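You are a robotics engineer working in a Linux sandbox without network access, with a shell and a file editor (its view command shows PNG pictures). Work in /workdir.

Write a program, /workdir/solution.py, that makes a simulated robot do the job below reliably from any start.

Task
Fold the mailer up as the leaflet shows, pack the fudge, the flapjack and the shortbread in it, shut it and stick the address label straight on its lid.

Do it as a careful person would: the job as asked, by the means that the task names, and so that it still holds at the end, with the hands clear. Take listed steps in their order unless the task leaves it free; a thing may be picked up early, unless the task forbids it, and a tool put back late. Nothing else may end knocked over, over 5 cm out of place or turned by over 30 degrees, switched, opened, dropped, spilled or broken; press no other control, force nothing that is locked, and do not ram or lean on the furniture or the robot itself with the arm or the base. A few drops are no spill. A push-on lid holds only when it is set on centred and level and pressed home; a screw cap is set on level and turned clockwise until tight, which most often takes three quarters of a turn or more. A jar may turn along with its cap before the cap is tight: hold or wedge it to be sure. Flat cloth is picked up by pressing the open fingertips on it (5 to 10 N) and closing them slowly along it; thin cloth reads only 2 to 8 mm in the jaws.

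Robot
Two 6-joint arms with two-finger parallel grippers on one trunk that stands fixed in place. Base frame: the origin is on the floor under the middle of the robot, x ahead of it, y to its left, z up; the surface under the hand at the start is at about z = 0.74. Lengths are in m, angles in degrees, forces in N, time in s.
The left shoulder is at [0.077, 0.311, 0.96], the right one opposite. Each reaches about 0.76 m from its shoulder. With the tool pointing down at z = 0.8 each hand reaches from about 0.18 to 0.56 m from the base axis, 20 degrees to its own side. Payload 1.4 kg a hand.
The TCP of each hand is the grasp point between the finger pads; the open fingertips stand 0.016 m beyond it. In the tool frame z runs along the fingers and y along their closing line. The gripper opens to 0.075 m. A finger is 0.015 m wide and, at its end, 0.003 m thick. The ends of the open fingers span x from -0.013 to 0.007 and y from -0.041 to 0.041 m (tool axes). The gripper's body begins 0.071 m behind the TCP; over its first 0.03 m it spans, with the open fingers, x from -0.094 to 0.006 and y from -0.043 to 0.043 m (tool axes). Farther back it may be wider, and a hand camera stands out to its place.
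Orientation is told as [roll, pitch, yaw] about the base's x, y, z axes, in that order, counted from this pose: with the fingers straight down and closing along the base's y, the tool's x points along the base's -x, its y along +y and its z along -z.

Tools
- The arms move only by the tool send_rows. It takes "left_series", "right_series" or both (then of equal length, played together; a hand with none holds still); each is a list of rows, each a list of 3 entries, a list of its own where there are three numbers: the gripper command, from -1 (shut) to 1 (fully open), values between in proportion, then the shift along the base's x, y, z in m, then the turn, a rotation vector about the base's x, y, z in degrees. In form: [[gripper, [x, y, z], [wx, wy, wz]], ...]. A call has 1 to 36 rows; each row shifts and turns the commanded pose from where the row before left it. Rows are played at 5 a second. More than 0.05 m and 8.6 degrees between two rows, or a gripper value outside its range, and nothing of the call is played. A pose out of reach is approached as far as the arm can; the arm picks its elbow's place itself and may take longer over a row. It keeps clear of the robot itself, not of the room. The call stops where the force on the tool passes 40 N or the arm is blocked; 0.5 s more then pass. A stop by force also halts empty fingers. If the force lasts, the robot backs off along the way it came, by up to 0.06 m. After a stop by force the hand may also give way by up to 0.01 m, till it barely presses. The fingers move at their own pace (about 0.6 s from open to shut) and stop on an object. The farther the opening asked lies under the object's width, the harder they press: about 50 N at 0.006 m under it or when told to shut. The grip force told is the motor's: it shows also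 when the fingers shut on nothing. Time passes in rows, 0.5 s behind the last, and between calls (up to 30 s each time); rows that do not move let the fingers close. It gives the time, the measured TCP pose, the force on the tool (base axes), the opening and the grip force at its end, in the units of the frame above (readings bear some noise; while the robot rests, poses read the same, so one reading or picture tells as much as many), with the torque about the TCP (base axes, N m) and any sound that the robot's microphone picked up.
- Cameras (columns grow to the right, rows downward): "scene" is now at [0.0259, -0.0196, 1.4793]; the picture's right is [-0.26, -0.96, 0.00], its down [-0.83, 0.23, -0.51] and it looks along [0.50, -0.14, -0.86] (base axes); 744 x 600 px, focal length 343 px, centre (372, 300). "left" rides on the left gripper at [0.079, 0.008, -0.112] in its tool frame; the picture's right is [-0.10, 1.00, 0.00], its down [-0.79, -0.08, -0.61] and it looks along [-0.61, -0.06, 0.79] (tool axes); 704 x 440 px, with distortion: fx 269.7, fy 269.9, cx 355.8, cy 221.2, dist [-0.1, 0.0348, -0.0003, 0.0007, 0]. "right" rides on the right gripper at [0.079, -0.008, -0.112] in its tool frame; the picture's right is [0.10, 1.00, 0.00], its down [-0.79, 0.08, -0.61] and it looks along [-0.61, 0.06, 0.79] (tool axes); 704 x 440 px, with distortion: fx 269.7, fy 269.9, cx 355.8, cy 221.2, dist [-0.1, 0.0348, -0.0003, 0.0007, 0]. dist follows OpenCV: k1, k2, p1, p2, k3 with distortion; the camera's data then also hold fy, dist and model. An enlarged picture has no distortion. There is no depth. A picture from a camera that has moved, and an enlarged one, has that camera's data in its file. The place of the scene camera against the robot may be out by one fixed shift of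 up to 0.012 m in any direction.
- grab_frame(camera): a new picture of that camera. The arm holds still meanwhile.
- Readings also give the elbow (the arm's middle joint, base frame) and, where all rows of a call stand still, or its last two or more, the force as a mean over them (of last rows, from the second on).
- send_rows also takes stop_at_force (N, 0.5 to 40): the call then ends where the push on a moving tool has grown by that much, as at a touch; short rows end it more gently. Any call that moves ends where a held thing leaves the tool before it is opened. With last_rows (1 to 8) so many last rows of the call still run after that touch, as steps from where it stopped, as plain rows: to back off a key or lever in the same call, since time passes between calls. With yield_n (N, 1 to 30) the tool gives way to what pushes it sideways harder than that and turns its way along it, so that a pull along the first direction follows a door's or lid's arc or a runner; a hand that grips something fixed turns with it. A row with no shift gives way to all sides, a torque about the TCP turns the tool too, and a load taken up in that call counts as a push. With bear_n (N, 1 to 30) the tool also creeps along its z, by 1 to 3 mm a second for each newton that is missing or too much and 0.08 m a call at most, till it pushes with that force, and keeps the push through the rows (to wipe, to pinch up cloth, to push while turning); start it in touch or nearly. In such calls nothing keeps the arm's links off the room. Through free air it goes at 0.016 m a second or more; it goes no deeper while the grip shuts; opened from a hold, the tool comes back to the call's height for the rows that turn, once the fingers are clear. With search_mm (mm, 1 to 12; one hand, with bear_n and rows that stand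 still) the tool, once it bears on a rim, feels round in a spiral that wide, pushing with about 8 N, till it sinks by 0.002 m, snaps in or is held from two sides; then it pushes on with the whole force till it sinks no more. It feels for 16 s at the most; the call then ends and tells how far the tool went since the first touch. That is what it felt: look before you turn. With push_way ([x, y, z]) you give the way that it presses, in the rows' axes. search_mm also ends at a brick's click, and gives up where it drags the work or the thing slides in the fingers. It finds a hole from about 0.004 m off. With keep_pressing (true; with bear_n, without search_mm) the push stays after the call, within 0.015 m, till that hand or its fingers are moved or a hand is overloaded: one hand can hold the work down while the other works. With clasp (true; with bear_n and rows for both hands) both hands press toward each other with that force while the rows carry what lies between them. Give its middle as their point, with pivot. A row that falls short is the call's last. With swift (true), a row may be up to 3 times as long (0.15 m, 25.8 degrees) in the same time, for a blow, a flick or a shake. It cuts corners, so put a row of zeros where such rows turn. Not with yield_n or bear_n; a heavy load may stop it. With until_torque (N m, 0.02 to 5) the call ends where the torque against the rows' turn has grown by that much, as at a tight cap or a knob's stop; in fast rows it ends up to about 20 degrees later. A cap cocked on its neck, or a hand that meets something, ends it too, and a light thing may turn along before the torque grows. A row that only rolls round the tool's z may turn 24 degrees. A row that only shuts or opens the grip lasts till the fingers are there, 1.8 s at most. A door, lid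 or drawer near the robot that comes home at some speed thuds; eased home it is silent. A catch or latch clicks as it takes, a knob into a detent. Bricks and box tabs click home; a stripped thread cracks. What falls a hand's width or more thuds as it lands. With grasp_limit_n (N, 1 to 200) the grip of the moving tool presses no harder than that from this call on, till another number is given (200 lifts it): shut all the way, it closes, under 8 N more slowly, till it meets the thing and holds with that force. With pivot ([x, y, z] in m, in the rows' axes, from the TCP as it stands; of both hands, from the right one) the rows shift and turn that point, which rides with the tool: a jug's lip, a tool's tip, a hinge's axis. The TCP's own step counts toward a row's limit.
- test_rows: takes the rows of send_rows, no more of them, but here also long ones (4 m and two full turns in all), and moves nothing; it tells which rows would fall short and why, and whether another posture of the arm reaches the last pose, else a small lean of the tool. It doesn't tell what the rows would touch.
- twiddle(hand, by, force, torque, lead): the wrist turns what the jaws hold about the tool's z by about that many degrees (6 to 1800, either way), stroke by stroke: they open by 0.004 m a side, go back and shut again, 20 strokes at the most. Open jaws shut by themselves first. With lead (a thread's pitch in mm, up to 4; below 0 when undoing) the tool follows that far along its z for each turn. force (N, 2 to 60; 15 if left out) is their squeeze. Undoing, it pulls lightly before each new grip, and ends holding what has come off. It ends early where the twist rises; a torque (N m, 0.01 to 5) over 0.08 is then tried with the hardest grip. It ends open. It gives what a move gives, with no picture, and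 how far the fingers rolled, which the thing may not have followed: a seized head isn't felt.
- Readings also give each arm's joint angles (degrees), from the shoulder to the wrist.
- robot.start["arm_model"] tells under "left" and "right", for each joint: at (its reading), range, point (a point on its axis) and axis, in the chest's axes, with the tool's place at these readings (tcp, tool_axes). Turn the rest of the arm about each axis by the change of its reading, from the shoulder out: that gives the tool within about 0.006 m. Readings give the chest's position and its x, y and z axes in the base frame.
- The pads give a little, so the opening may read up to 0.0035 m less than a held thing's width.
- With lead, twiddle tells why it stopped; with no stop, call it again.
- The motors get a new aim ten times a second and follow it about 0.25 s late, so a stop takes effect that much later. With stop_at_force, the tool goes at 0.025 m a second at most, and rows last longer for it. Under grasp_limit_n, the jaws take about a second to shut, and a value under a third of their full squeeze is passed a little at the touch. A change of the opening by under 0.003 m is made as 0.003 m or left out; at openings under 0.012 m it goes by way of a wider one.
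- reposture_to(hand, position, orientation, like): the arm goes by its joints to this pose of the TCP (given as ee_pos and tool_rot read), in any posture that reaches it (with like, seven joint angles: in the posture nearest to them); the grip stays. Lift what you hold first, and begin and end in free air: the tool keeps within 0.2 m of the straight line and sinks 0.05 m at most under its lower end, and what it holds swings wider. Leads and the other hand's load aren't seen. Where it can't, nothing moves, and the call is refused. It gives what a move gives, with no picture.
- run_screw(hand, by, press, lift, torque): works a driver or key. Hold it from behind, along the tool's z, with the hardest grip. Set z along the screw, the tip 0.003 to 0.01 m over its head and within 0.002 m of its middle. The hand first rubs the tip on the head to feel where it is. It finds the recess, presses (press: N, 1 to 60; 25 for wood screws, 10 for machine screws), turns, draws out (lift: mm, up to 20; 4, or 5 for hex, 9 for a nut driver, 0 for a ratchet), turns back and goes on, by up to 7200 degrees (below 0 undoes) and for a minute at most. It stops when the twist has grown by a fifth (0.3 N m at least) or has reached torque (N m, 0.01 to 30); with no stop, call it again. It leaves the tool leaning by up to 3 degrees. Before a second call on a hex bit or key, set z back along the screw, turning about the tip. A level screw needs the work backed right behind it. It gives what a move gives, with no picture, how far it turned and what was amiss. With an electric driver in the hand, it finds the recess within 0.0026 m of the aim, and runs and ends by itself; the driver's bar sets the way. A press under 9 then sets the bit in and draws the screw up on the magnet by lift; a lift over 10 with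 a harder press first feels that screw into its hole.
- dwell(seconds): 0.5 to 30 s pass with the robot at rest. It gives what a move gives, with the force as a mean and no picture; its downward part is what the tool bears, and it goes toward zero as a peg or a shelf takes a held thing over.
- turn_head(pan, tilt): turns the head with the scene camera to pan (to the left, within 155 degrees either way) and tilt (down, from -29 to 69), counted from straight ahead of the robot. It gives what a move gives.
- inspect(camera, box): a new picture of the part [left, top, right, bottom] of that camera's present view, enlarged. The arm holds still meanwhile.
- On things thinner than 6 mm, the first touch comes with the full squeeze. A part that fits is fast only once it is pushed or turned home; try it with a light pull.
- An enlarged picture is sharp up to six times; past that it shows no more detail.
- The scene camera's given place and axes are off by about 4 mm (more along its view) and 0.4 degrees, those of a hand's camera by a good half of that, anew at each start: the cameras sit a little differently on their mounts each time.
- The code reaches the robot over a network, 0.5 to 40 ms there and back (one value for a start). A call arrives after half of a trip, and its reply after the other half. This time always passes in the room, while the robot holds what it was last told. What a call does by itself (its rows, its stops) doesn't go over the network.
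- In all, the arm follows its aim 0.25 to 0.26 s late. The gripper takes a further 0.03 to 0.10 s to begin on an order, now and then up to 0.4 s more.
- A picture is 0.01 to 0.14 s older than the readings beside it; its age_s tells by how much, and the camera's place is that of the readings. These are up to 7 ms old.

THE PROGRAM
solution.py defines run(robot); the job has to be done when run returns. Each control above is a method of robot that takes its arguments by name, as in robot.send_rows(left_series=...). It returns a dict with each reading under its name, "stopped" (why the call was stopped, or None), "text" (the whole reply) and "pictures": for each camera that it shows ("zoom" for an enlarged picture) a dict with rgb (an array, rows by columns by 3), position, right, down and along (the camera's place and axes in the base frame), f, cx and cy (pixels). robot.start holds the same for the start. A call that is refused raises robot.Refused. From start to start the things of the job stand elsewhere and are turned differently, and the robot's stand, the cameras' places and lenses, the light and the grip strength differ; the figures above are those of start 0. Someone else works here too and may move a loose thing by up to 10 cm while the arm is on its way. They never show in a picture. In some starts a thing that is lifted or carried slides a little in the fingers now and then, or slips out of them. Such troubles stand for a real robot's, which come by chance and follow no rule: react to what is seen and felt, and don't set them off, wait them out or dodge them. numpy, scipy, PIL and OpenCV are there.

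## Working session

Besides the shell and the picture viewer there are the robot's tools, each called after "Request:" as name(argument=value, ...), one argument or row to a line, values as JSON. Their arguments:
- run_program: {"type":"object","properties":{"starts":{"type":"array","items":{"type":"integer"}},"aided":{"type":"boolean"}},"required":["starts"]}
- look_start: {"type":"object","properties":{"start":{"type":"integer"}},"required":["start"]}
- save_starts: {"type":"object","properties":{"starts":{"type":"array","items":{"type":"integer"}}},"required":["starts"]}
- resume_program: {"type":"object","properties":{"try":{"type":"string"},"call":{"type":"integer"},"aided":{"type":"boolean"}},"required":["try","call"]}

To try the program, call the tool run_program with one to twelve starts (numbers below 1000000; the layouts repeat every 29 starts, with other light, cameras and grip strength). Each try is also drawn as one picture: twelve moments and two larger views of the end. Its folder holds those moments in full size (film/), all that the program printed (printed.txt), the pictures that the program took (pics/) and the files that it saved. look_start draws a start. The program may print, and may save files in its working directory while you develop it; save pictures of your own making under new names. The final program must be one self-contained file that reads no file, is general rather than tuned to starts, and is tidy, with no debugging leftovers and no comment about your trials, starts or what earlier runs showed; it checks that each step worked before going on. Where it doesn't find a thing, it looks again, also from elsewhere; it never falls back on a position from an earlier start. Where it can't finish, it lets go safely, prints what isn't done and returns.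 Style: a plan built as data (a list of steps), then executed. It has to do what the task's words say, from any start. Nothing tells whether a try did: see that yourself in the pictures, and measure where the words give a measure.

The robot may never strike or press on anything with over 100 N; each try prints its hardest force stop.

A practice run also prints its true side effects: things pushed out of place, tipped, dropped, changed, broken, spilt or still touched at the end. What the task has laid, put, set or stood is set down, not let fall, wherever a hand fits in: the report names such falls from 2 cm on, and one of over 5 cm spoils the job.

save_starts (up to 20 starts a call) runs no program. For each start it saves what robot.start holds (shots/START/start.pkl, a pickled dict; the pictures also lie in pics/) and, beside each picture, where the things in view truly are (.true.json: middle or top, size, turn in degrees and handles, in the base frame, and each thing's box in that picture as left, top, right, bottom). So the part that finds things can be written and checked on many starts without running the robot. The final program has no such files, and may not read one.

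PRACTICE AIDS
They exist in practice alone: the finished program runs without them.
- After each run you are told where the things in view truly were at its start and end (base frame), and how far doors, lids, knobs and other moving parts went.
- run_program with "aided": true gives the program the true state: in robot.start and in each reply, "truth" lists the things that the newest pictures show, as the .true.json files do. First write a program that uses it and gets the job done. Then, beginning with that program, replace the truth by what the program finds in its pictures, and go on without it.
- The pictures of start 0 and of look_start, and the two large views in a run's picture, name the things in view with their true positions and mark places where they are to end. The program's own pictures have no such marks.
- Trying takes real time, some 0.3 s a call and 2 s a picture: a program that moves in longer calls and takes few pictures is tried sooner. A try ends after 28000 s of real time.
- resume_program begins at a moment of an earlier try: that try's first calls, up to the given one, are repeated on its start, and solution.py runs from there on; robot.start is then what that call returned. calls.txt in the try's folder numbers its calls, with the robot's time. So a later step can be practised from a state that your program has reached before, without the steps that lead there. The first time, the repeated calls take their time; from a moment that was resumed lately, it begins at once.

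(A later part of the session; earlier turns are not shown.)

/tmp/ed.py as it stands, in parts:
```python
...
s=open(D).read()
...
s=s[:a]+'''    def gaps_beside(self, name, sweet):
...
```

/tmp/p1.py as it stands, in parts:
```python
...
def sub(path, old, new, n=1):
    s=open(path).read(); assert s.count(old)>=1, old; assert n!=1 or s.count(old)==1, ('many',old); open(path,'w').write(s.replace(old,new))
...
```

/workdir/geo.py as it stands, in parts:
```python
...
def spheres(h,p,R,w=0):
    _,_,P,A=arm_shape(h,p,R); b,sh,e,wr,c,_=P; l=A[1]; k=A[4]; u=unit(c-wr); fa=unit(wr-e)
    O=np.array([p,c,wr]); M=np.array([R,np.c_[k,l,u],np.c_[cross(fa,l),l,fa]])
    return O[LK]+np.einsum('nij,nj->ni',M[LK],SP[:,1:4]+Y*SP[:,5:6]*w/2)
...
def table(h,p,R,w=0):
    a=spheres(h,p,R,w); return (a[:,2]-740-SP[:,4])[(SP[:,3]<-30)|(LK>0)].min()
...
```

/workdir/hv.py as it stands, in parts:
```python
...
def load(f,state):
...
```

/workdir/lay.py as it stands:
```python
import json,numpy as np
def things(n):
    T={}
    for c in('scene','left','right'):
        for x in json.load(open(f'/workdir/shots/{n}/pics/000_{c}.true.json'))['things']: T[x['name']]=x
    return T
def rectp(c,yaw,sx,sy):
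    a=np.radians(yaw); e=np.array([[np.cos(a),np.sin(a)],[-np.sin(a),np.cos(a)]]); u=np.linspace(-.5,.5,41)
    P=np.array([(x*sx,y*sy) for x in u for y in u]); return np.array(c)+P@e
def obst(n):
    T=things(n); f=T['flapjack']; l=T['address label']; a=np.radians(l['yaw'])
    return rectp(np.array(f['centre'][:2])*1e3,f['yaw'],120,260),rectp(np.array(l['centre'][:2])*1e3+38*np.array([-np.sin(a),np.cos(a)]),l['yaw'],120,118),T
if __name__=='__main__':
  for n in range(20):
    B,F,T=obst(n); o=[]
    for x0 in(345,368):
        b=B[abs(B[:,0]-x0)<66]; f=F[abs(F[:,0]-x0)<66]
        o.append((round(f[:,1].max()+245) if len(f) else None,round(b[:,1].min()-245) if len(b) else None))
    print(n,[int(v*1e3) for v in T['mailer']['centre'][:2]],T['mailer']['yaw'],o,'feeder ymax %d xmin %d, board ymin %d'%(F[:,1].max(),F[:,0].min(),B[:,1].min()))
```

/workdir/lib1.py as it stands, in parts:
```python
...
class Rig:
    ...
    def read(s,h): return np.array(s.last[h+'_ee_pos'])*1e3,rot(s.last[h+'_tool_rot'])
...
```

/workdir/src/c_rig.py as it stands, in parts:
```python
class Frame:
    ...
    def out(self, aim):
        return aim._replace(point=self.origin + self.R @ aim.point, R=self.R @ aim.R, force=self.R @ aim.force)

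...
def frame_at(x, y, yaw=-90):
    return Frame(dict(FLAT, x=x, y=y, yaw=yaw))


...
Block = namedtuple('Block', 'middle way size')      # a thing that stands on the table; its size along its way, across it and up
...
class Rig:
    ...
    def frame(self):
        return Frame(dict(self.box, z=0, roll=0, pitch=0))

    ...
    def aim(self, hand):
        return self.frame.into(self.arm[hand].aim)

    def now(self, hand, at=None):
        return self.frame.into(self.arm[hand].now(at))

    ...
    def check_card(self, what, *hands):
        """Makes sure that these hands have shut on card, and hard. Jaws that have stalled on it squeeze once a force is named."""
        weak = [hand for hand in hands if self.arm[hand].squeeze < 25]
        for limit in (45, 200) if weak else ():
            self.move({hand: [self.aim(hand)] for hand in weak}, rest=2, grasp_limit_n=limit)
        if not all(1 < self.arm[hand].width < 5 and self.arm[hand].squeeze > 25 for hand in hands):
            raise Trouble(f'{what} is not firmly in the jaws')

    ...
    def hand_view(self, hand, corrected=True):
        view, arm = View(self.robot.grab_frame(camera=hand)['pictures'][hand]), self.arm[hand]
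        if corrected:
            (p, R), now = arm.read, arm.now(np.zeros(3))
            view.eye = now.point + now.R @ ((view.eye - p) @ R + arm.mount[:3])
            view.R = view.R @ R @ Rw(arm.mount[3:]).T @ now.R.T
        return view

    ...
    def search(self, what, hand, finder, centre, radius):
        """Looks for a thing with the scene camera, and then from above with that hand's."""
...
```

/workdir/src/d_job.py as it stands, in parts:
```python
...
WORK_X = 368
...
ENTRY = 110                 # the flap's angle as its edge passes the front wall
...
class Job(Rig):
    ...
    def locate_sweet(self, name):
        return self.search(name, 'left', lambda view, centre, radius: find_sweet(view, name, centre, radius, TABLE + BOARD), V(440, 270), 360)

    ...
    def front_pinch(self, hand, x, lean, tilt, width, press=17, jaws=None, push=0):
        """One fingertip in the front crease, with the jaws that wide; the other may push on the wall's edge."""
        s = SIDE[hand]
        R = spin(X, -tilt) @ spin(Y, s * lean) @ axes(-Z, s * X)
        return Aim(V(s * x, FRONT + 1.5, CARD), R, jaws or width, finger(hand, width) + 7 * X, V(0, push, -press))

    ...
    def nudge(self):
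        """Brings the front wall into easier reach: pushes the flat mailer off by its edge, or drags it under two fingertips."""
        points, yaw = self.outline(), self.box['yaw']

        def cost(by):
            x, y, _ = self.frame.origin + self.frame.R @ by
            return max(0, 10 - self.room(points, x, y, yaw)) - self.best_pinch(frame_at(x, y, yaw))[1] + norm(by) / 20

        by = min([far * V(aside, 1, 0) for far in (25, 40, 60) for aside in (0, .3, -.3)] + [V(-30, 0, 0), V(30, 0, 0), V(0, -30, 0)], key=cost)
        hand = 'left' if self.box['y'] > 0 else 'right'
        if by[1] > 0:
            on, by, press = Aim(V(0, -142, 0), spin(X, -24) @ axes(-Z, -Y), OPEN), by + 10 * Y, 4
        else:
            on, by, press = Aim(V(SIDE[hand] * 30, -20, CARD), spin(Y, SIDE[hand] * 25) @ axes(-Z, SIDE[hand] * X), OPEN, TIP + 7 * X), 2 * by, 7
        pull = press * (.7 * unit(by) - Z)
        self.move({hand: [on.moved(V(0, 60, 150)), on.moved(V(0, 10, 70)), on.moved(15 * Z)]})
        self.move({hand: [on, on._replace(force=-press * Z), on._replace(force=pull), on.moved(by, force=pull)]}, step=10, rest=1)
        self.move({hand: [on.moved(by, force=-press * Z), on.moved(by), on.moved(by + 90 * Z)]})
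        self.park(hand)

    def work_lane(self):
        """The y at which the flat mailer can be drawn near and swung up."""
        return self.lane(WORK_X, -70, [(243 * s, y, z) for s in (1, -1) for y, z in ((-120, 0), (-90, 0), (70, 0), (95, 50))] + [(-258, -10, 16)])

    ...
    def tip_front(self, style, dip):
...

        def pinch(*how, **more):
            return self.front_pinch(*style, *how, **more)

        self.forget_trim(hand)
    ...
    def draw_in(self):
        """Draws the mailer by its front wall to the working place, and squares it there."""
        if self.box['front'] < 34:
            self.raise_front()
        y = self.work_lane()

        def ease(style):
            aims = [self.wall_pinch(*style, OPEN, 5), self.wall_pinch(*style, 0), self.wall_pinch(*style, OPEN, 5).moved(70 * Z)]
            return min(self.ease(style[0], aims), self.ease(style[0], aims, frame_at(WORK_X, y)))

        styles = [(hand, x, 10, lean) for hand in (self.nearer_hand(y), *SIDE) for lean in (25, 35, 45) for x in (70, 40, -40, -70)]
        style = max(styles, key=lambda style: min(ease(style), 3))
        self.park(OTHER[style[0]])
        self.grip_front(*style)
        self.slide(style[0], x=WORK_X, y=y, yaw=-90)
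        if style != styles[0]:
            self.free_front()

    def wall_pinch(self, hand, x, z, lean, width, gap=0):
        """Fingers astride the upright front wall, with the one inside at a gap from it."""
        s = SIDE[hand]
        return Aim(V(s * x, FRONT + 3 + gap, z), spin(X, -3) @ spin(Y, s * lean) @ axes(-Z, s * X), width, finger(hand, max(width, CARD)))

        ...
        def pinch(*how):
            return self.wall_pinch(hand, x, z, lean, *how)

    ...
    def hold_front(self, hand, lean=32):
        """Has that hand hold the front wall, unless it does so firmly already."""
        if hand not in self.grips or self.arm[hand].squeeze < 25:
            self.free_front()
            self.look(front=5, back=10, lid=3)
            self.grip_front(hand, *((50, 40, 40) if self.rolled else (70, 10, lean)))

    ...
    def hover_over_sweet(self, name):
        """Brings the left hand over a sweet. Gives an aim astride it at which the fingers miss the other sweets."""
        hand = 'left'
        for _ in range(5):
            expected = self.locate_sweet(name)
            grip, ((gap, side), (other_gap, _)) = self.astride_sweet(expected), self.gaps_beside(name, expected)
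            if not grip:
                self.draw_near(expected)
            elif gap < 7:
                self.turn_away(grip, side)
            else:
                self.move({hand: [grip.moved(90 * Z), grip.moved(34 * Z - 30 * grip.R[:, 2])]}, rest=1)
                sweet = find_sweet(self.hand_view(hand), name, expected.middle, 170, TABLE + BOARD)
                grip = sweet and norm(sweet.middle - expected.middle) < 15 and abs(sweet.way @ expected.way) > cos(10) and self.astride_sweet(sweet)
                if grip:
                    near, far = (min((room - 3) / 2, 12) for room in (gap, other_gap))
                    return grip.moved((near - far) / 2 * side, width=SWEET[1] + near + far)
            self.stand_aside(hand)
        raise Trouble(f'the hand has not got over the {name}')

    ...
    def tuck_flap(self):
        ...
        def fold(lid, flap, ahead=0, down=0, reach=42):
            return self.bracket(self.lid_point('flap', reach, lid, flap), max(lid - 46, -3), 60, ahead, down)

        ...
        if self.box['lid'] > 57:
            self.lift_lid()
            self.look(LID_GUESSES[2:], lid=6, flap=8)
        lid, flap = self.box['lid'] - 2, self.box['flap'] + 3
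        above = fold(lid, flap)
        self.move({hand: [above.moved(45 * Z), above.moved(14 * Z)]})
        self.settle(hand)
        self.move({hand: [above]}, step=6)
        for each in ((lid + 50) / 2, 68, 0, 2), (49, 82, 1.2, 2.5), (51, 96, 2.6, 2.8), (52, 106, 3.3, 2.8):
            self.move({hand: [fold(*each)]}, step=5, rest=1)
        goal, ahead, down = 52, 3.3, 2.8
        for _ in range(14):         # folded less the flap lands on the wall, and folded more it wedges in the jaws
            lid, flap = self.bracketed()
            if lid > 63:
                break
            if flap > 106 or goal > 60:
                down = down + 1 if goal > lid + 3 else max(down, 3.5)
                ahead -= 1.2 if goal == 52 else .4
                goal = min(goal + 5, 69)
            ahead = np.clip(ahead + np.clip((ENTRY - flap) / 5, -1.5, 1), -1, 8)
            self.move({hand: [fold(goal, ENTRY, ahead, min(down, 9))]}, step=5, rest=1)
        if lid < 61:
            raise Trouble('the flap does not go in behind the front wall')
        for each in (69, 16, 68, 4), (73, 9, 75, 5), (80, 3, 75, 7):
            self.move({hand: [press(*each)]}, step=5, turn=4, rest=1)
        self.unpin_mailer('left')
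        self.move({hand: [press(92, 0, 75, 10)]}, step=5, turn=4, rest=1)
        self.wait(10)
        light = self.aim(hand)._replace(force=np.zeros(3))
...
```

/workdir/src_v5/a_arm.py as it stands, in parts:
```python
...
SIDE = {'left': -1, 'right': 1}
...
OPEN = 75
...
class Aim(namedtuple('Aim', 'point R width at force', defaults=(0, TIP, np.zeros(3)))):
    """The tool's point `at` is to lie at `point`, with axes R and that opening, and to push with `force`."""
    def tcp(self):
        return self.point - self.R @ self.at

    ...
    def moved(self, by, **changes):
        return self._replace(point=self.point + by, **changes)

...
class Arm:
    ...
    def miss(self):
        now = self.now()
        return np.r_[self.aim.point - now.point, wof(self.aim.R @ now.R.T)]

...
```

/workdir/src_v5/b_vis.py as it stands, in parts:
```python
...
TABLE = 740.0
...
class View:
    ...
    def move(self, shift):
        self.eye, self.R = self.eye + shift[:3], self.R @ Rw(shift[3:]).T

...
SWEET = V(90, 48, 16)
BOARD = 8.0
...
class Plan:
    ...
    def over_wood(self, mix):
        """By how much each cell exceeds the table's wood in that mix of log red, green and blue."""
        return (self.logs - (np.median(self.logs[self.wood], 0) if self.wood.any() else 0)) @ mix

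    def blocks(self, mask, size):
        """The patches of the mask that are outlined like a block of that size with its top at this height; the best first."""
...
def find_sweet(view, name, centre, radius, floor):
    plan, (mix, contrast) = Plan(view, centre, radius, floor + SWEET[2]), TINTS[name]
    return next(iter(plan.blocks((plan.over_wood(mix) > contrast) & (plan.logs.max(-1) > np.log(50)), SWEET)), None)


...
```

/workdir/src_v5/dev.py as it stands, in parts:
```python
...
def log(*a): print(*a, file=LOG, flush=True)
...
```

```bash
cd /workdir && cat mock.py | head -90; sed -n 72,76p runs/099_start17/calls.txt | cut -c1-400; sed -n 86,89p runs/099_start18/calls.txt | cut -c1-900
```

```text
"""mock.py [layouts ...]: dry run of solution.py without vision; prints limits that are near"""
import sys,pickle,json,os
sys.path.insert(0,'/workdir')
from lay import things
os.makedirs('/tmp/mock',exist_ok=True); os.chdir('/tmp/mock')
exec(compile(open('/workdir/solution.py').read(),'solution.py','exec')); exec(open('/workdir/geo.py').read())
SRC=open('/workdir/solution.py').read().split('\n')
class Mock:
    class Refused(Exception): pass
    def __init__(s):
        s.start=pickle.load(open('/workdir/shots/0/start.pkl','rb')); s.st=dict(s.start); s.st['clock']=0; s.st['left_grasp_force']=s.st['right_grasp_force']=50; s.w={'left':75,'right':75}; s.seen={}; s.k9=0
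        s.P={h:Arm(h,s.st).read for h in SIDE}
    def send_rows(s,left_series=None,right_series=None,**k):
        W={h:x for h,x in(('left',left_series),('right',right_series)) if x}; w=s.seen.setdefault(s.tag,{})
        def low(k,v,lim):
            if v<lim: w[k]=min(w.get(k,1e9),round(v))
        n=len(next(iter(W.values()))); s.st['clock']+=.5+.2*n
        for i in range(n):
            for h,rows in W.items():
                g,d,r=rows[i]; p,R=s.P[h]; p=p+np.array(d)*1e3; R=Rw(r)@R; s.P[h]=p,R; s.w[h]=wd=(g+1)*37.5
                j,m,_,_=arm_shape(h,p,R); low(h[0]+' reach',m,13); low(h[0]+' plate',plate(h,p,R,wd),2); low(h[0]+' table',table(h,p,R,wd),-25-40*s.tag.startswith('tip_f'))
                for q in range(6): low(h[0]+' j%d'%(q+1),min(j[q]-JOINT_RANGE[q,0],JOINT_RANGE[q,1]-j[q]),-.2)
                S=spheres(h,p,R,wd)-740*Z
                for nm,(mid,way,size) in s.obst.items():
                    if nm!='feeder' and s.tag.split(':')[0] in('pick','draw_near','pack','settle','hover_over_sweet'): continue
                    if nm=='feeder' and s.tag.split(':')[0] in('peel_label','settle'): continue
                    d=np.c_[abs((S-mid)@np.c_[way,cross(Z,way)])-size[:2]/2,S[:,2]-size[2]]
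                    low(h[0]+' '+nm,(np.linalg.norm(np.maximum(d,0),axis=1)+np.minimum(d.max(1),0)-SP[:,4]).min(),2)
            low('gap',gap((*s.P['left'],s.w['left']),(*s.P['right'],s.w['right'])),14)
        fn=s.tag.split(':')[0]
        for h in W: s.st[h+'_gripper_width']=max(s.w[h],48 if fn in('pick','pack') or fn=='settle' and s.st[h+'_gripper_width']==.048 else 64 if fn=='tip_front' and s.w[h]<50 else 9 if fn=='latch' and h not in globals()['g'].grips else 2)/1e3
        s.k9+=k.get('grasp_limit_n')==13; s.st['text']=''; s.st['heard']='click, click' if fn=='latch' and k.get('grasp_limit_n')==13 else None; return dict(s.st)
    def dwell(s,**k): return dict(s.st)
    turn_head=reposture_to=dwell
def fnd(t,z=None):
    a=t['yaw']+(90 if 'label' in t['name'] else 0); return Found(np.array(t['centre'])*1e3,V(cos(a),sin(a),0),0)
class Dry(Dev):
    def move(s,paths,*a,**k):
        f=sys._getframe(1); s.robot.r.tag='%s:%d'%(f.f_code.co_name,f.f_lineno); Job.move(s,paths,*a,**k)
        if f.f_code.co_name=='nudge': s.by=f.f_locals['by']
        for h,a in s.arm.items(): a.read=bent(h,a.aim.tcp(),a.aim.R,a.torques(a.aim)/GEARS)
        if f.f_code.co_name=='pick' and a is not None and s.now('left').point[2]<8: p,R=s.arm['left'].read; s.arm['left'].read=p+(8-s.now('left').point[2])*Z,R
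    def look(s,guesses=({},),**k): s.box.update(guesses[0]); return 1
    def look_down(s,*a,**k): pass
    def save(s,n):
        if n in('02','04','05','08','11'): s.note.append('%s y%.0f'%(n,s.box['y']))
    def calibrate(s): pass
    def label_in_jaws(s): return 0,0
    def packed(s,name):
        s.pk=not getattr(s,'pk',True)
        if s.pk: T[name]['centre']=[2,2,.756]
        return s.pk
    def label_on_lid(s): s.lb=getattr(s,'lb',0)+1; return Found(V(20,0,70),Y,0) if s.lb>1 else None
    def scene(s): pass
    zoom=hand_view=lambda s,*a:None
    def find_blank(s,**k):
        m=T['mailer']; s.box=s.box or dict(FLAT,x=m['centre'][0]*1e3,y=m['centre'][1]*1e3,yaw=m['yaw']); return 1
    def nudge(s):
        s.by=None; Job.nudge(s); b=s.by-10*Y if s.by[1]>0 else s.by/2; s.shift(b); s.note.append('NUDGE%s room%.0f'%(b[:2],s.room(s.outline(),s.box['x'],s.box['y'],s.box['yaw'])))
    def draw_near(s,w): Job.draw_near(s,w); s.note.append('HOOK'); T['shortbread']['centre'][0]-=.06
    def best_pinch(s,f):
        r=Job.best_pinch(s,f)
        if sys._getframe(1).f_code.co_name!='cost': s.note.append('%s %.0f'%r)
        return r
    def grip_front(s,*a):
        if sys._getframe(1).f_code.co_name=='draw_in': s.note.append('grip%s'%(a,))
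        Job.grip_front(s,*a)
    def waypoint(s,a,b):
        v=Job.waypoint(s,a,b); P=s.outline(); r=[s.room(P,*(p+u*(q-p))) for p,q in((a,v),(v,b)) for u in np.linspace(0,1,6)]
        if min(r)<2: s.note.append('room %.0f/%.0f/%.0f'%(r[0],min(r),r[-1]))
        return v
find_sweet=lambda v,name,*a:fnd(T[name])
find_label=lambda v,*a:fnd(T['address label'])
print=lambda *a,_p=print,**k:None if str(a[0]).startswith('The label') else _p(*a,**k)
for n in map(int,sys.argv[1:]):
    T=things(n); m=Mock(); g=Dry(Spy(m)); g.note=[]; l=fnd(T['address label']); f=fnd(T['flapjack'])
    m.obst={'feeder':(l.middle+38*l.way,l.way,FEEDER),'board':(f.middle,f.way,V(120,260,8)),'sweets':(f.middle,f.way,V(90,222,24))}
    steps(g,0); print(n,'%.0fs'%m.st['clock'],'; '.join(g.note))
    o=['%s %s'%(k,' '.join('%s=%d'%kv for kv in w.items())) for k,w in m.seen.items() if w]
    if o: print('    ',' | '.join(o))
72 95.5 s send_rows
73 98.8 s send_rows
74 100.0 s send_rows
75 101.1 s send_rows
76 103.4 s send_rows
86 130.1 s dwell
87 134.6 s send_rows
88 136.7 s send_rows
89 139.0 s send_rows
```

```bash
cd /workdir && cat geo.py; cat > /tmp/t_g.py <<'EOF'
import os,pickle
exec(''.join(open('/workdir/src/'+f).read() for f in('a_arm.py','b_vis.py','c_rig.py','d_job.py'))); exec(open('/workdir/geo.py').read())
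np.set_printoptions(precision=1,suppress=True)
class R_: start=pickle.load(open('/workdir/shots/17/start.pkl','rb'))
g=Job(R_); d=pickle.load(open('/workdir/runs/099_start17/state_01.pkl','rb'))[1]
for h,a in d.pop('arm').items(): g.arm[h].__dict__.update(a,aim=Aim(*a['aim']))
g.box=d['box']; g.blocks=[Block(*b) for b in d['blocks']]; y=g.work_lane(); print(y,g.box['x'],g.box['y'],g.box['yaw'])
for hand in SIDE:
  for lean in (25,35,45):
    for x in (70,40,-40,-70):
        style=hand,x,10,lean; aims=[g.wall_pinch(*style, OPEN, 5), g.wall_pinch(*style, 0), g.wall_pinch(*style, OPEN, 5).moved(70 * Z)]
        a=g.frame.out(aims[1])
        print(style,round(g.ease(hand,aims),1),round(g.ease(hand,aims,frame_at(WORK_X,y)),1),'table %.0f'%table(hand,a.tcp(),a.R,0))
EOF
python3 /tmp/t_g.py; python3 -c "
import numpy as np; np.set_printoptions(precision=0,suppress=True,linewidth=200); S=np.load('/workdir/spheres.npy'); print(S.shape); print(S[S[:,1]>40] if S.shape[1]==5 else S[:5])"
```

```text
# collision spheres for dry runs (needs a_arm loaded)
SP=np.load('/workdir/spheres.npy'); SP=np.r_[SP[6:7],SP[9:],[[0,x,y,-84,15] for x in(-82,-57,-32,-7) for y in(-26,0,26)],[[0,10,0,-125,6],[0,35,0,-122,6],[0,58,0,-120,6],[0,85,0,-116,16]]]
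SP=np.r_[np.c_[SP,np.zeros(len(SP))],[[0,x,s*y,z,r,s] for s in(-1,1) for x,y,z,r in((-2,1,11,5),(-6,4,-10,8),(-16,4,-12,7),(-6,8,-35,11),(-30,8,-38,11),(-6,14,-62,12),(-30,14,-62,12),(-55,14,-62,12),(-80,14,-66,12),(-8,20,-78,12),(-80,20,-78,12))]]; LK=SP[:,0].astype(int)
def spheres(h,p,R,w=0):
    _,_,P,A=arm_shape(h,p,R); b,sh,e,wr,c,_=P; l=A[1]; k=A[4]; u=unit(c-wr); fa=unit(wr-e)
    O=np.array([p,c,wr]); M=np.array([R,np.c_[k,l,u],np.c_[cross(fa,l),l,fa]])
    return O[LK]+np.einsum('nij,nj->ni',M[LK],SP[:,1:4]+Y*SP[:,5:6]*w/2)
def gap(PL,PR):
    a,b=spheres('left',*PL),spheres('right',*PR); return (np.linalg.norm(a[:,None]-b[None],axis=-1)-SP[:,4][:,None]-SP[:,4]).min()
def plate(h,p,R,w=0):
    a=spheres(h,p,R,w); d=np.c_[a[:,0]-154,a[:,2]-859]
    return (np.linalg.norm(np.maximum(d,0),axis=1)+np.minimum(d.max(1),0)-SP[:,4]-10)[LK<2].min()
def table(h,p,R,w=0):
    a=spheres(h,p,R,w); return (a[:,2]-740-SP[:,4])[(SP[:,3]<-30)|(LK>0)].min()
def margins(h,p,R,w=0):
    j,m,_,_=arm_shape(h,p,R); return m,np.minimum(j-JOINT_RANGE[:,0],JOINT_RANGE[:,1]-j).min(),plate(h,p,R,w),table(h,p,R,w)
-4.0 377.8595985685753 35.050708464822904 -104.6957018244761
('left', 70, 10, 25) 41.7 36.0 table 47
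('left', 40, 10, 25) 46.4 34.8 table 47
('left', -40, 10, 25) 30.1 32.0 table 47
('left', -70, 10, 25) 24.0 31.0 table 47
('left', 70, 10, 35) 36.5 36.5 table 43
('left', 40, 10, 35) 42.8 35.3 table 43
('left', -40, 10, 35) 34.2 32.4 table 43
('left', -70, 10, 35) 28.1 31.3 table 43
('left', 70, 10, 45) 30.4 30.4 table 26
('left', 40, 10, 45) 38.0 33.5 table 26
('left', -40, 10, 45) 38.1 32.5 table 26
('left', -70, 10, 45) 32.0 31.4 table 26
('right', 70, 10, 25) 27.7 37.1 table 47
('right', 40, 10, 25) 32.9 37.2 table 47
('right', -40, 10, 25) 46.8 37.3 table 47
('right', -70, 10, 25) 37.8 37.4 table 47
('right', 70, 10, 35) 25.4 35.3 table 43
('right', 40, 10, 35) 30.6 37.0 table 43
('right', -40, 10, 35) 44.4 37.1 table 43
('right', -70, 10, 35) 49.6 37.2 table 43
('right', 70, 10, 45) 23.2 29.5 table 26
('right', 40, 10, 45) 28.4 32.3 table 26
('right', -40, 10, 45) 42.2 36.8 table 26
('right', -70, 10, 45) 47.4 36.8 table 26
(18, 5)
[[   0.   90.   -0. -119.   10.]
 [   1.   46.    2.   12.   24.]
 [   1.   73.   -0.    8.   30.]
 [   1.   73.   -0.  -17.   30.]
 [   2.   59.    8. -107.   51.]
 [   2.   50.   19. -179.   53.]]
```

```bash
cd /workdir && for r in runs/08[7]* runs/09[39]*; do echo -n "${r#runs/} "; awk '/saved 10/{exit} 1' $r/log.txt | grep -a "grip_front" | grep -av "w7[0-9]\.\|w6[0-9]\.\|w[23][0-9]\." | awk 'NR==1{split($3,a,":");L=a[2]} {split($3,a,":"); if(a[2]==L) print}' | sed -E 's/^[0-9]+ [0-9]+s grip_front:[0-9]+ //; s/\]\[[^]]*\] F[^w]*w/]/; s/ (M\(|stops).*//; s/\[ */[/; s/ +/ /g' | tr '\n' ' '; echo; done
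```

```text
087_start10 
087_start11 
087_start12 r [0.7 1.7 5.9]3.1/8 r [-2.3 1.8 3.7]2.1/54 l [1.4 2.3 3.3]2.1/54 
087_start7 r [-3.7 2.8 5. ]2.9/10 r [-2.5 1.3 6.2]2.9/10 l [3.5 -0.6 4.7]2.3/52 
087_start9 r [-3.8 -1.9 2.3]2.2/54 r [-6.4 2.2 7. ]3.1/8 l [2.2 1.6 2.9]2.2/54 
093_start12 r [0.1 1.4 5.6]2.1/55 r [-5.7 1.7 5.3]2.1/54 l [1.5 0.5 3. ]2.1/54 
093_start13 r [0.9 3.6 6.1]2.6/19 r [-4.2 4.7 5.2]2.1/57 l [1.2 1. 4.6]2.3/57 
093_start14 r [-7.9 2.5 6.1]3.6/6 r [-3.4 2.9 5.4]2.6/10 l [3. 0.4 5. ]2.3/54 
093_start4 r [0.7 9.8 14.1]2.9/11 r [1.5 9.6 11.6]3.5/6 r [1.5 7.5 9.7]2.1/58 r [-6.1 6.3 8.7]2.1/58 l [1.7 1.4 3.5]2.1/58 
099_start15 r [0. 0. 0.]2.1/57 r [-0.9 -0. 5.9]2.1/57 r [-3.9 1.6 5.5]3.2/7 r [-4.9 4.6 4.7]2.1/57 l [2. 1.1 4.3]2.1/57 
099_start16 l [-0.5 1.4 7.4]2.2/52 r [-6.2 2.7 7.4]2.2/52 r [-6.5 0.2 7.9]3.3/6 l [-0.3 2.2 1.9]2.2/52 
099_start17 r [-12.4 1.7 12.1]3.3/7 r [-6.9 -0.9 7.9]3.3/6 r [-5.8 0.9 5.1]2.2/50 r [-8.1 -0.1 8.1]2.2/50 l [1.7 1.8 4.4]2.2/50 
099_start18 r [-2.5 2.6 -3.7]3.4/8 r [-4.9 4.1 6.5]3.5/6 r [-3.5 2.3 4.6]2.1/56 l [1.2 1. 2.5]2.3/56 
```

```bash
cd /workdir; for r in runs/094* runs/095* runs/096*; do echo $r; sed -n '/^def main/,/^STATE/p' $r/solution.py | grep -v "^STATE" | tail -n +3 | head -30 | cut -c1-200; break; done; grep -a "check_card\|main:" runs/094*/log.txt | cut -c1-130 | sed -E 's/\]\[[^]]*\] F/] F/' | head -20
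```

```text
runs/094_start4
def _b(s):
    r = Job.bracketed(s); log('   bracketed %.0f %.0f' % r, 'ff', s.aim('right').force); return r
Dev.bracketed = _b
TRIES=1
LAST=2
class T(Dev):
    def check_card(s, what, hand):
        if s.arm[hand].squeeze > 25: return
        base = s.aim(hand)
        def again():
            s.move({hand: [base._replace(width=w) for w in (30, 30, 30, 23, 16, 9, 0)]}, rest=1, grasp_limit_n=200); log('   again', s.arm[hand].squeeze)
        def tilt(a, w=0):
            c = V(0, FRONT, 1.5); Q = spin(X, a)
            return base._replace(point=c + Q @ (base.point - c), R=Q @ base.R, width=w)
        tests = {
         'tilt out 20': lambda: s.move({hand: [tilt(20), tilt(20).moved(Z), base]}, rest=1),
         'tilt out reshut': lambda: (s.move({hand: [tilt(20, 14), tilt(20, 14), tilt(20, 14).moved(Z*.1), tilt(20)]}, rest=2), s.move({hand: [base]})),
         'limit 45': lambda: s.move({hand: [base]}, rest=2, grasp_limit_n=45),
         'wide reshut': lambda: s.move({hand: [base._replace(width=w) for w in (40, 40, 40, 0)]}, rest=2),
         'lift': lambda: s.move({hand: [base.moved(20 * Z), base.moved(25*Z), base]}, rest=1),
         'small reshut': lambda: s.move({hand: [base._replace(width=w) for w in (7, 7, 7, 0)]}, rest=2),
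        }
        for rnd in range(2):
            for name, f in tests.items():
                for _ in range(3):
                    if s.arm[hand].squeeze > 25: again()
                if s.arm[hand].squeeze > 25:
                    s.move({hand: [base._replace(width=w) for w in (30,45,60,75,75,75)]}, rest=6)
                    s.move({hand: [base._replace(width=w) for w in (63,56,49,42,35,28,21,14,0)]}, rest=1, grasp_limit_n=200)
                w0 = s.arm[hand].squeeze
```

```bash
cd /workdir && grep -av "^[0-9]* [0-9]*s \|fit\|zoom" runs/09[456]*/log.txt | cut -c1-130 | head -60
```

```text
runs/094_start4/log.txt:== saved 02 at call 67 91s M(376 -49 4|-90 t2) LAB(478 -372 815|-72 t0)[0.814, 0.816] front=85 back=2
runs/095_start4/log.txt:TEST tilt out 20 58.3 -> 58.3
runs/095_start4/log.txt:TEST tilt out reshut 58.6 -> 58.6
runs/095_start4/log.txt:TEST limit 45 12.1 -> 58.1
runs/095_start4/log.txt:TEST wide reshut 11.1 -> 9.1
runs/095_start4/log.txt:TEST lift 9.1 -> 8.4
runs/095_start4/log.txt:TEST small reshut 8.4 -> 17.3
runs/095_start4/log.txt:TEST tilt out 20 17.3 -> 16.9
runs/095_start4/log.txt:TEST tilt out reshut 16.9 -> 58.6
runs/095_start4/log.txt:TEST limit 45 6.3 -> 58.5
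runs/095_start4/log.txt:TEST wide reshut 6.9 -> 57.9
runs/095_start4/log.txt:TEST lift 8.2 -> 8.0
runs/095_start4/log.txt:TEST small reshut 8.0 -> 55.3
runs/095_start4/log.txt:== saved 02 at call 118 243s M(378 -52 4|-90 t3) LAB(478 -372 815|-72 t0)[0.814, 0.816] front=85 back=3
runs/096_start4/log.txt:TEST 7.1 -> 58.4 58.3 1.1 0.8
runs/096_start4/log.txt:TEST 8.3 -> 58.2 57.9 1.1 0.7
runs/096_start4/log.txt:TEST 7.5 -> 57.5 58.0 1.2 0.7
runs/096_start4/log.txt:TEST 6.8 -> 57.7 57.9 1.1 0.8
runs/096_start4/log.txt:TEST 6.8 -> 58.0 57.5 1.1 0.7
runs/096_start4/log.txt:TEST 6.5 -> 58.2 57.9 1.2 0.7
runs/096_start4/log.txt:TEST 12.7 -> 57.8 58.2 1.1 0.8
runs/096_start4/log.txt:TEST 7.0 -> 57.9 58.6 1.1 0.7
runs/096_start4/log.txt:TEST 13.2 -> 57.8 57.5 1.2 0.7
runs/096_start4/log.txt:TEST 6.2 -> 57.5 58.3 1.1 0.8
runs/096_start4/log.txt:TEST 9.9 -> 58.0 57.9 1.1 0.7
runs/096_start4/log.txt:TEST 6.5 -> 58.4 58.1 1.2 0.7
runs/096_start4/log.txt:TEST 6.9 -> 57.7 58.0 1.1 0.7
runs/096_start4/log.txt:== saved 02 at call 145 264s M(377 -52 6|-90 t4) LAB(478 -372 815|-72 t0)[0.814, 0.816] front=84 back=4
```

```bash
cd /workdir && python3 - <<'EOF'
import glob,re,numpy as np
np.set_printoptions(precision=1,suppress=True)
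for r in sorted(glob.glob('runs/09[39]*')+glob.glob('runs/08[27]*')+glob.glob('runs/07[59]*')):
    last={};hand=False;o=[]
    for l in open(r+'/log.txt',errors='ignore'):
        m=re.search(r'find_sweet (\w+) \(array\(\[([^\]]*)\]\), (-?\d+)',l)
        if m:
            p=np.array([float(x) for x in m[2].split(',')][:2]+[float(m[3])])
            if hand and m[1] in last: o.append(str(p-last[m[1]]))
            last[m[1]]=p;hand=False
        elif re.search(r' (pick|hover_over_sweet):',l): hand=True
        elif re.search(r'zoom|stand_aside',l): hand=False
    if o: print(r[5:],*o)
EOF
```

```text
075_start0 [-1.   4.1 -1. ] [-0.3  4.5 -2. ] [-0.8  3.5  0. ]
075_start1 [-1.5 -0.4 -1. ] [-1.1  1.   0. ] [-0.8  0.8  0. ]
075_start3 [-1.8  1.8  0. ] [-2.   1.7 -1. ] [-0.3  3.8 -2. ]
079_start2 [-2.5  1.7  0. ] [-1.5  1.9 -1. ]
079_start4 [ 0.8 -1.5  0. ] [ 2.3 -1.5 -2. ] [ 2.3 -1.6  0. ]
079_start5 [-0.8 -2.2 -1. ] [-0.4 -1.5 -2. ] [-0.3 -1.3  0. ]
079_start6 [-2.6 -3.5  0. ] [-0.2 -2.5  0. ] [ 0.2 -2.7 -1. ]
082_start2 [-3.1  1.8  0. ] [-2.7  0.9  0. ] [-1.4  1.8 -1. ] [-1.   1.5  0. ]
082_start4 [ 0.1 -1.8  0. ] [ 2.  -0.7 -1. ] [ 1.1 -0.6  0. ]
082_start8 [-3.6 -0.7  0. ] [-1.3  0.3  0. ] [-0.9  0.8 -1. ]
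087_start12 [ 0.4 -1.4 -1. ] [ 0.5 -2.3  0. ] [ 0.2 -3.1  0. ]
087_start7 [-4.  -0.8 -1. ] [-2.6 -0.4  0. ] [-2.1  1.2 -1. ]
087_start9 [-0.9 -3.2 -2. ] [-0.6 -3.1 -2. ] [-0.2 -3.   0. ]
093_start12 [ 0.2 -1.9 -1. ] [ 1.9 -2.6 -2. ] [ 1.4 -4.   0. ]
093_start13 [-2.  -0.1  1. ] [0.1 1.8 0. ] [0.7 0.4 0. ]
093_start14 [-2.2 -1.6 -1. ] [-1.9 -2.2  0. ] [-3.2 -2.6  0. ]
093_start4 [ 0.7 -2.2  0. ] [ 1.9 -0.9 -2. ] [ 1.6 -1.7  0. ]
099_start15 [-4.6  0.1  0. ] [-2.6  2.   0. ] [-2.4  2.1  0. ]
099_start16 [0.2 6.9 0. ]
099_start17 [3.7 3.8 0. ] [1.2 2.2 0. ] [-0.2  3.3  1. ]
099_start18 [-3.1 -2.6  1. ] [-1.9 -1.4  0. ] [-0.3 -0.3  1. ]
```

```bash
cd /workdir && rm -rf src_v6 && cp -r src src_v6 && cat /tmp/p1.py && cat > /tmp/e1.py <<'EOF'
exec(open('/tmp/p1.py').read())
B='/workdir/src/b_vis.py'
sub(B,"""    return next(iter(plan.blocks((plan.over_wood(mix) > contrast) & (plan.logs.max(-1) > np.log(50)), SWEET)), None)
""","""    tint = plan.over_wood(mix) * (plan.logs.max(-1) > np.log(50))
    return next((found for level in (1, .7, 1.4) for found in plan.blocks(tint > level * contrast, SWEET)), None)
""")
sub(D,"""        hand = 'left'
        for _ in range(5):
            expected = self.locate_sweet(name)
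""","""        hand, earlier = 'left', None
        for _ in range(5):
            expected = self.locate_sweet(name)
""")
sub(D,"""                sweet = find_sweet(self.hand_view(hand), name, expected.middle, 170, TABLE + BOARD)
""","""                sweet = find_sweet(self.hand_view(hand), name, expected.middle, 170, TABLE + BOARD) or earlier
                earlier = expected          # where glare hides it from the hand, two like finds of the scene camera will do
""")
sub(D,"""        def pinch(*how, **more):
            return self.front_pinch(*style, *how, **more)
""","""        def pinch(*how):                # a raised wall leaves room to keep the fingertip off it
            return self.front_pinch(*style, *how).moved(np.clip((front - 8) / 4, 0, 4.5) * Y)
""")
sub(D,"""        for each in ((lid + 50) / 2, 68, 0, 2), (49, 82, 1.2, 2.5), (51, 96, 2.6, 2.8), (52, 106, 3.3, 2.8):
            self.move({hand: [fold(*each)]}, step=5, rest=1)
""","""        sag = 0
        for each in ((lid + 50) / 2, 68, 0, 2), (49, 82, 1.2, 2.5), (51, 96, 2.6, 2.8), (52, 106, 3.3, 2.8):
            self.move({hand: [fold(*each).moved(sag * Z)]}, step=5, rest=1)
            sag += np.clip((fold(*each).point - self.now(hand).point)[2] - 1, 0, 6)
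""")
sub(D,"""[fold(goal, ENTRY, ahead, min(down, 9))]""","""[fold(goal, ENTRY, ahead, min(down, 9)).moved(sag * Z)]""")
sub(D,"(hand, x, 10, lean) for hand","(hand, x, 13, lean) for hand")
sub(D,"else (70, 10, lean)))","else (70, 13, lean)))")
EOF
python3 /tmp/e1.py && cat > e.py <<'EOF'
TRIES=1
LAST=2
class T(Dev):
    def check_card(s, what, hand):
        base = s.aim(hand)
        for lim in (45, 30, 30, 20, 20, 36, 36, 30, 30, 20):
            for _ in range(3):
                if s.arm[hand].squeeze > 25:
                    s.move({hand: [base._replace(width=w) for w in (30,45,60,75,75,75)]}, rest=6)
                    s.move({hand: [base._replace(width=w) for w in (63,56,49,42,35,28,21,14,0)]}, rest=1, grasp_limit_n=200)
            w0 = s.arm[hand].squeeze; t0 = s.robot.clock
            s.move({hand: [base]}, rest=2, grasp_limit_n=lim); w1 = s.arm[hand].squeeze; t1 = s.robot.clock
            s.move({hand: [base]}, rest=2, grasp_limit_n=200)
            log('TEST', lim, w0, '->', w1, s.arm[hand].squeeze, round(t1-t0,1), -s.arm[hand].miss()[:3] @ s.frame.R)
DEV = T
EOF
./mk 099_start17 01
```

```text
import re
def sub(path, old, new, n=1):
    s=open(path).read(); assert s.count(old)>=1, old; assert n!=1 or s.count(old)==1, ('many',old); open(path,'w').write(s.replace(old,new))
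A,C,D='src/a_arm.py','src/c_rig.py','src/d_job.py'
resume 099_start17 70
```

Request:
resume_program(
  try="099_start17",
  call=70,
  aided=true,
)

```text
start 17: the program ran to its end; ended at 285 s after 58 calls; force stops 0; side effects: bakes box right front ear is still touched; picture: runs/100_start17/film.png
truly, at the start (base frame, m): mailer middle [0.357, 0.038, 0.741], turned -105.0 degrees; fudge middle [0.573, 0.343, 0.756], turned 74.0 degrees; mailer inside top [0.361, 0.037, 0.743], turned -105.0 degrees; flapjack middle [0.488, 0.363, 0.756], turned 77.0 degrees; shortbread middle [0.403, 0.382, 0.756], turned 80.0 degrees; address label middle [0.39, -0.333, 0.815], turned -91.0 degrees; label feeder middle [0.428, -0.334, 0.777], turned -91.0 degrees; mailer left front ear middle [0.298, 0.181, 0.741], turned to -0.0 degrees (shut 90.0, open 0.0); mailer left inner wall middle [0.412, 0.239, 0.741], turned to 0.0 degrees (shut 90.0, open 0.0); mailer left wall top middle [0.402, 0.203, 0.741], turned to 0.0 degrees (shut 90.0, open 0.0); mailer left outer wall middle [0.392, 0.166, 0.741], turned to 0.0 degrees (shut 90.0, open 0.0); mailer front wall middle [0.265, 0.063, 0.741], turned to 0.0 degrees (shut 90.0, open 0.0); home bakes board middle [0.488, 0.363, 0.744], turned 77.0 degrees; mailer left back ear middle [0.481, 0.132, 0.741], turned to 0.0 degrees (shut 90.0, open 0.0); mailer right inner wall middle [0.303, -0.163, 0.741], turned to 0.0 degrees (shut 90.0, open 0.0); mailer right wall top middle [0.313, -0.127, 0.741], turned to 0.0 degrees (shut 90.0, open 0.0)
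truly, at the end (base frame, m): mailer middle [0.39, 0.035, 0.747], turned -95.0 degrees; fudge middle [0.573, 0.344, 0.756], turned 74.0 degrees; mailer inside top [0.394, 0.035, 0.748], turned -95.0 degrees; flapjack middle [0.488, 0.363, 0.756], turned 77.0 degrees; shortbread middle [0.403, 0.382, 0.756], turned 80.0 degrees; address label middle [0.39, -0.333, 0.815], turned -91.0 degrees; mailer right front ear middle [0.319, -0.082, 0.784], turned to 3.4 degrees (shut 90.0, open 0.0); mailer right outer wall middle [0.379, -0.098, 0.747], turned to 0.6 degrees (shut 90.0, open 0.0); mailer right wall top middle [0.375, -0.135, 0.747], turned to 0.0 degrees (shut 90.0, open 0.0); mailer front wall middle [0.328, 0.04, 0.786], turned to 84.5 degrees (shut 90.0, open 0.0); mailer right inner wall middle [0.372, -0.172, 0.748], turned to -0.0 degrees (shut 90.0, open 0.0); mailer right back ear middle [0.474, -0.095, 0.743], turned to 1.3 degrees (shut 90.0, open 0.0); mailer back wall middle [0.486, 0.027, 0.742], turned to 3.3 degrees (shut 90.0, open 0.0); mailer left front ear middle [0.339, 0.162, 0.785], turned to 0.0 degrees (shut 90.0, open 0.0); mailer right lid wing middle [0.571, -0.094, 0.742], turned to 1.3 degrees (shut 90.0, open 0.0); mailer left outer wall middle [0.402, 0.167, 0.748], turned to 0.5 degrees (shut 90.0, open 0.0)
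truly, parts that move: mailer left front ear turns from 90 (shut) to 0 (open) degrees: -0 at the start, -0 to 0.1 on the way, 0 at the end; mailer left inner wall turns from 90 (shut) to 0 (open) degrees: 0 at the start, 0 to 0 on the way, 0 at the end; mailer left wall top turns from 90 (shut) to 0 (open) degrees: 0 at the start, 0 to 0 on the way, 0 at the end; mailer left outer wall turns from 90 (shut) to 0 (open) degrees: 0 at the start, -0.2 to 2.1 on the way, 0.5 at the end; mailer front wall turns from 90 (shut) to 0 (open) degrees: 0 at the start, -0.1 to 90.8 on the way, 84.5 at the end; mailer left back ear turns from 90 (shut) to 0 (open) degrees: 0 at the start, 0 to 0.2 on the way, 0.2 at the end; mailer right inner wall turns from 90 (shut) to 0 (open) degrees: 0 at the start, -0.1 to 0 on the way, -0 at the end; mailer right wall top turns from 90 (shut) to 0 (open) degrees: 0 at the start, -0.2 to 0 on the way, 0 at the end
```

```bash
cd /workdir && grep -a TEST runs/100*/log.txt; grep -a "grip_front\|park" runs/099_start17/log.txt | head -3 | cut -c1-150
```

```text
TEST 45 7.2 -> 6.9 7.7 1.1 [-15.7   8.1  16. ]
TEST 30 7.7 -> 30.2 49.9 1.2 [-15.5   8.5  15.9]
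TEST 30 5.9 -> 30.2 49.9 1.2 [-18.9  12.1  19. ]
TEST 20 6.1 -> 20.1 50.0 1.2 [-22.2  16.7  23.1]
TEST 20 6.9 -> 21.0 50.1 1.1 [-22.1  13.9  21.7]
TEST 36 5.4 -> 30.3 49.7 1.1 [-19.4  12.1  20.3]
TEST 36 49.7 -> 30.9 49.9 1.1 [-19.5  13.4  19.9]
TEST 30 5.4 -> 30.7 50.1 1.6 [-21.9  16.5  22.1]
TEST 30 5.0 -> 30.4 50.0 1.6 [-21.6  15.7  22.1]
TEST 20 7.5 -> 21.6 49.7 1.1 [-5.7  7.   5.4]
72 96s grip_front:1065 r [-1.8 -0.6  2.1][0.2 0.2 0.1] F[ 0 -1  4] w74.7/0 M(393 27 1|-106 t0) LAB(390 -333 815|-91 t0)[0.814, 0.816] front=42
73 99s grip_front:1066 r [-12.4   1.7  12.1][1.  2.7 0.5] F[ 2 -3  7] w3.3/7 M(397 34 0|-107 t0) LAB(390 -333 815|-91 t0)[0.814, 0.816] front=89
!! step 2 draw the mailer near [('draw_in', 1048), ('grip_front', 1070), ('check_card', 730)] Trouble('the front wall is not firmly in the jaws')
```

```bash
cd /workdir && python3 - <<'EOF'
exec(open('/tmp/p1.py').read())
sub(C,"for limit in (45, 200) if weak","for limit in (20, 200) if weak")
EOF
echo "TRIES=3" > e.py && ./mk && python3 mock.py 15 3 | cut -c1-300
```

```text
15 528s ('right', 70, 22) -15; NUDGE[ 0. 60.] room46; ('right', 70, 0) 7; grip('right', 70, 13, 25); 02 y-100; 04 y-100; 05 y-104; 08 y0; 11 y-60
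     set_back:1164 l sweets=-2
3 523s ('left', -40, 10) 5; NUDGE[ 0. 40.] room15; ('left', 40, 0) 10; grip('right', 70, 13, 25); 02 y-60; 04 y-60; 05 y-60; 08 y16; 11 y32
```

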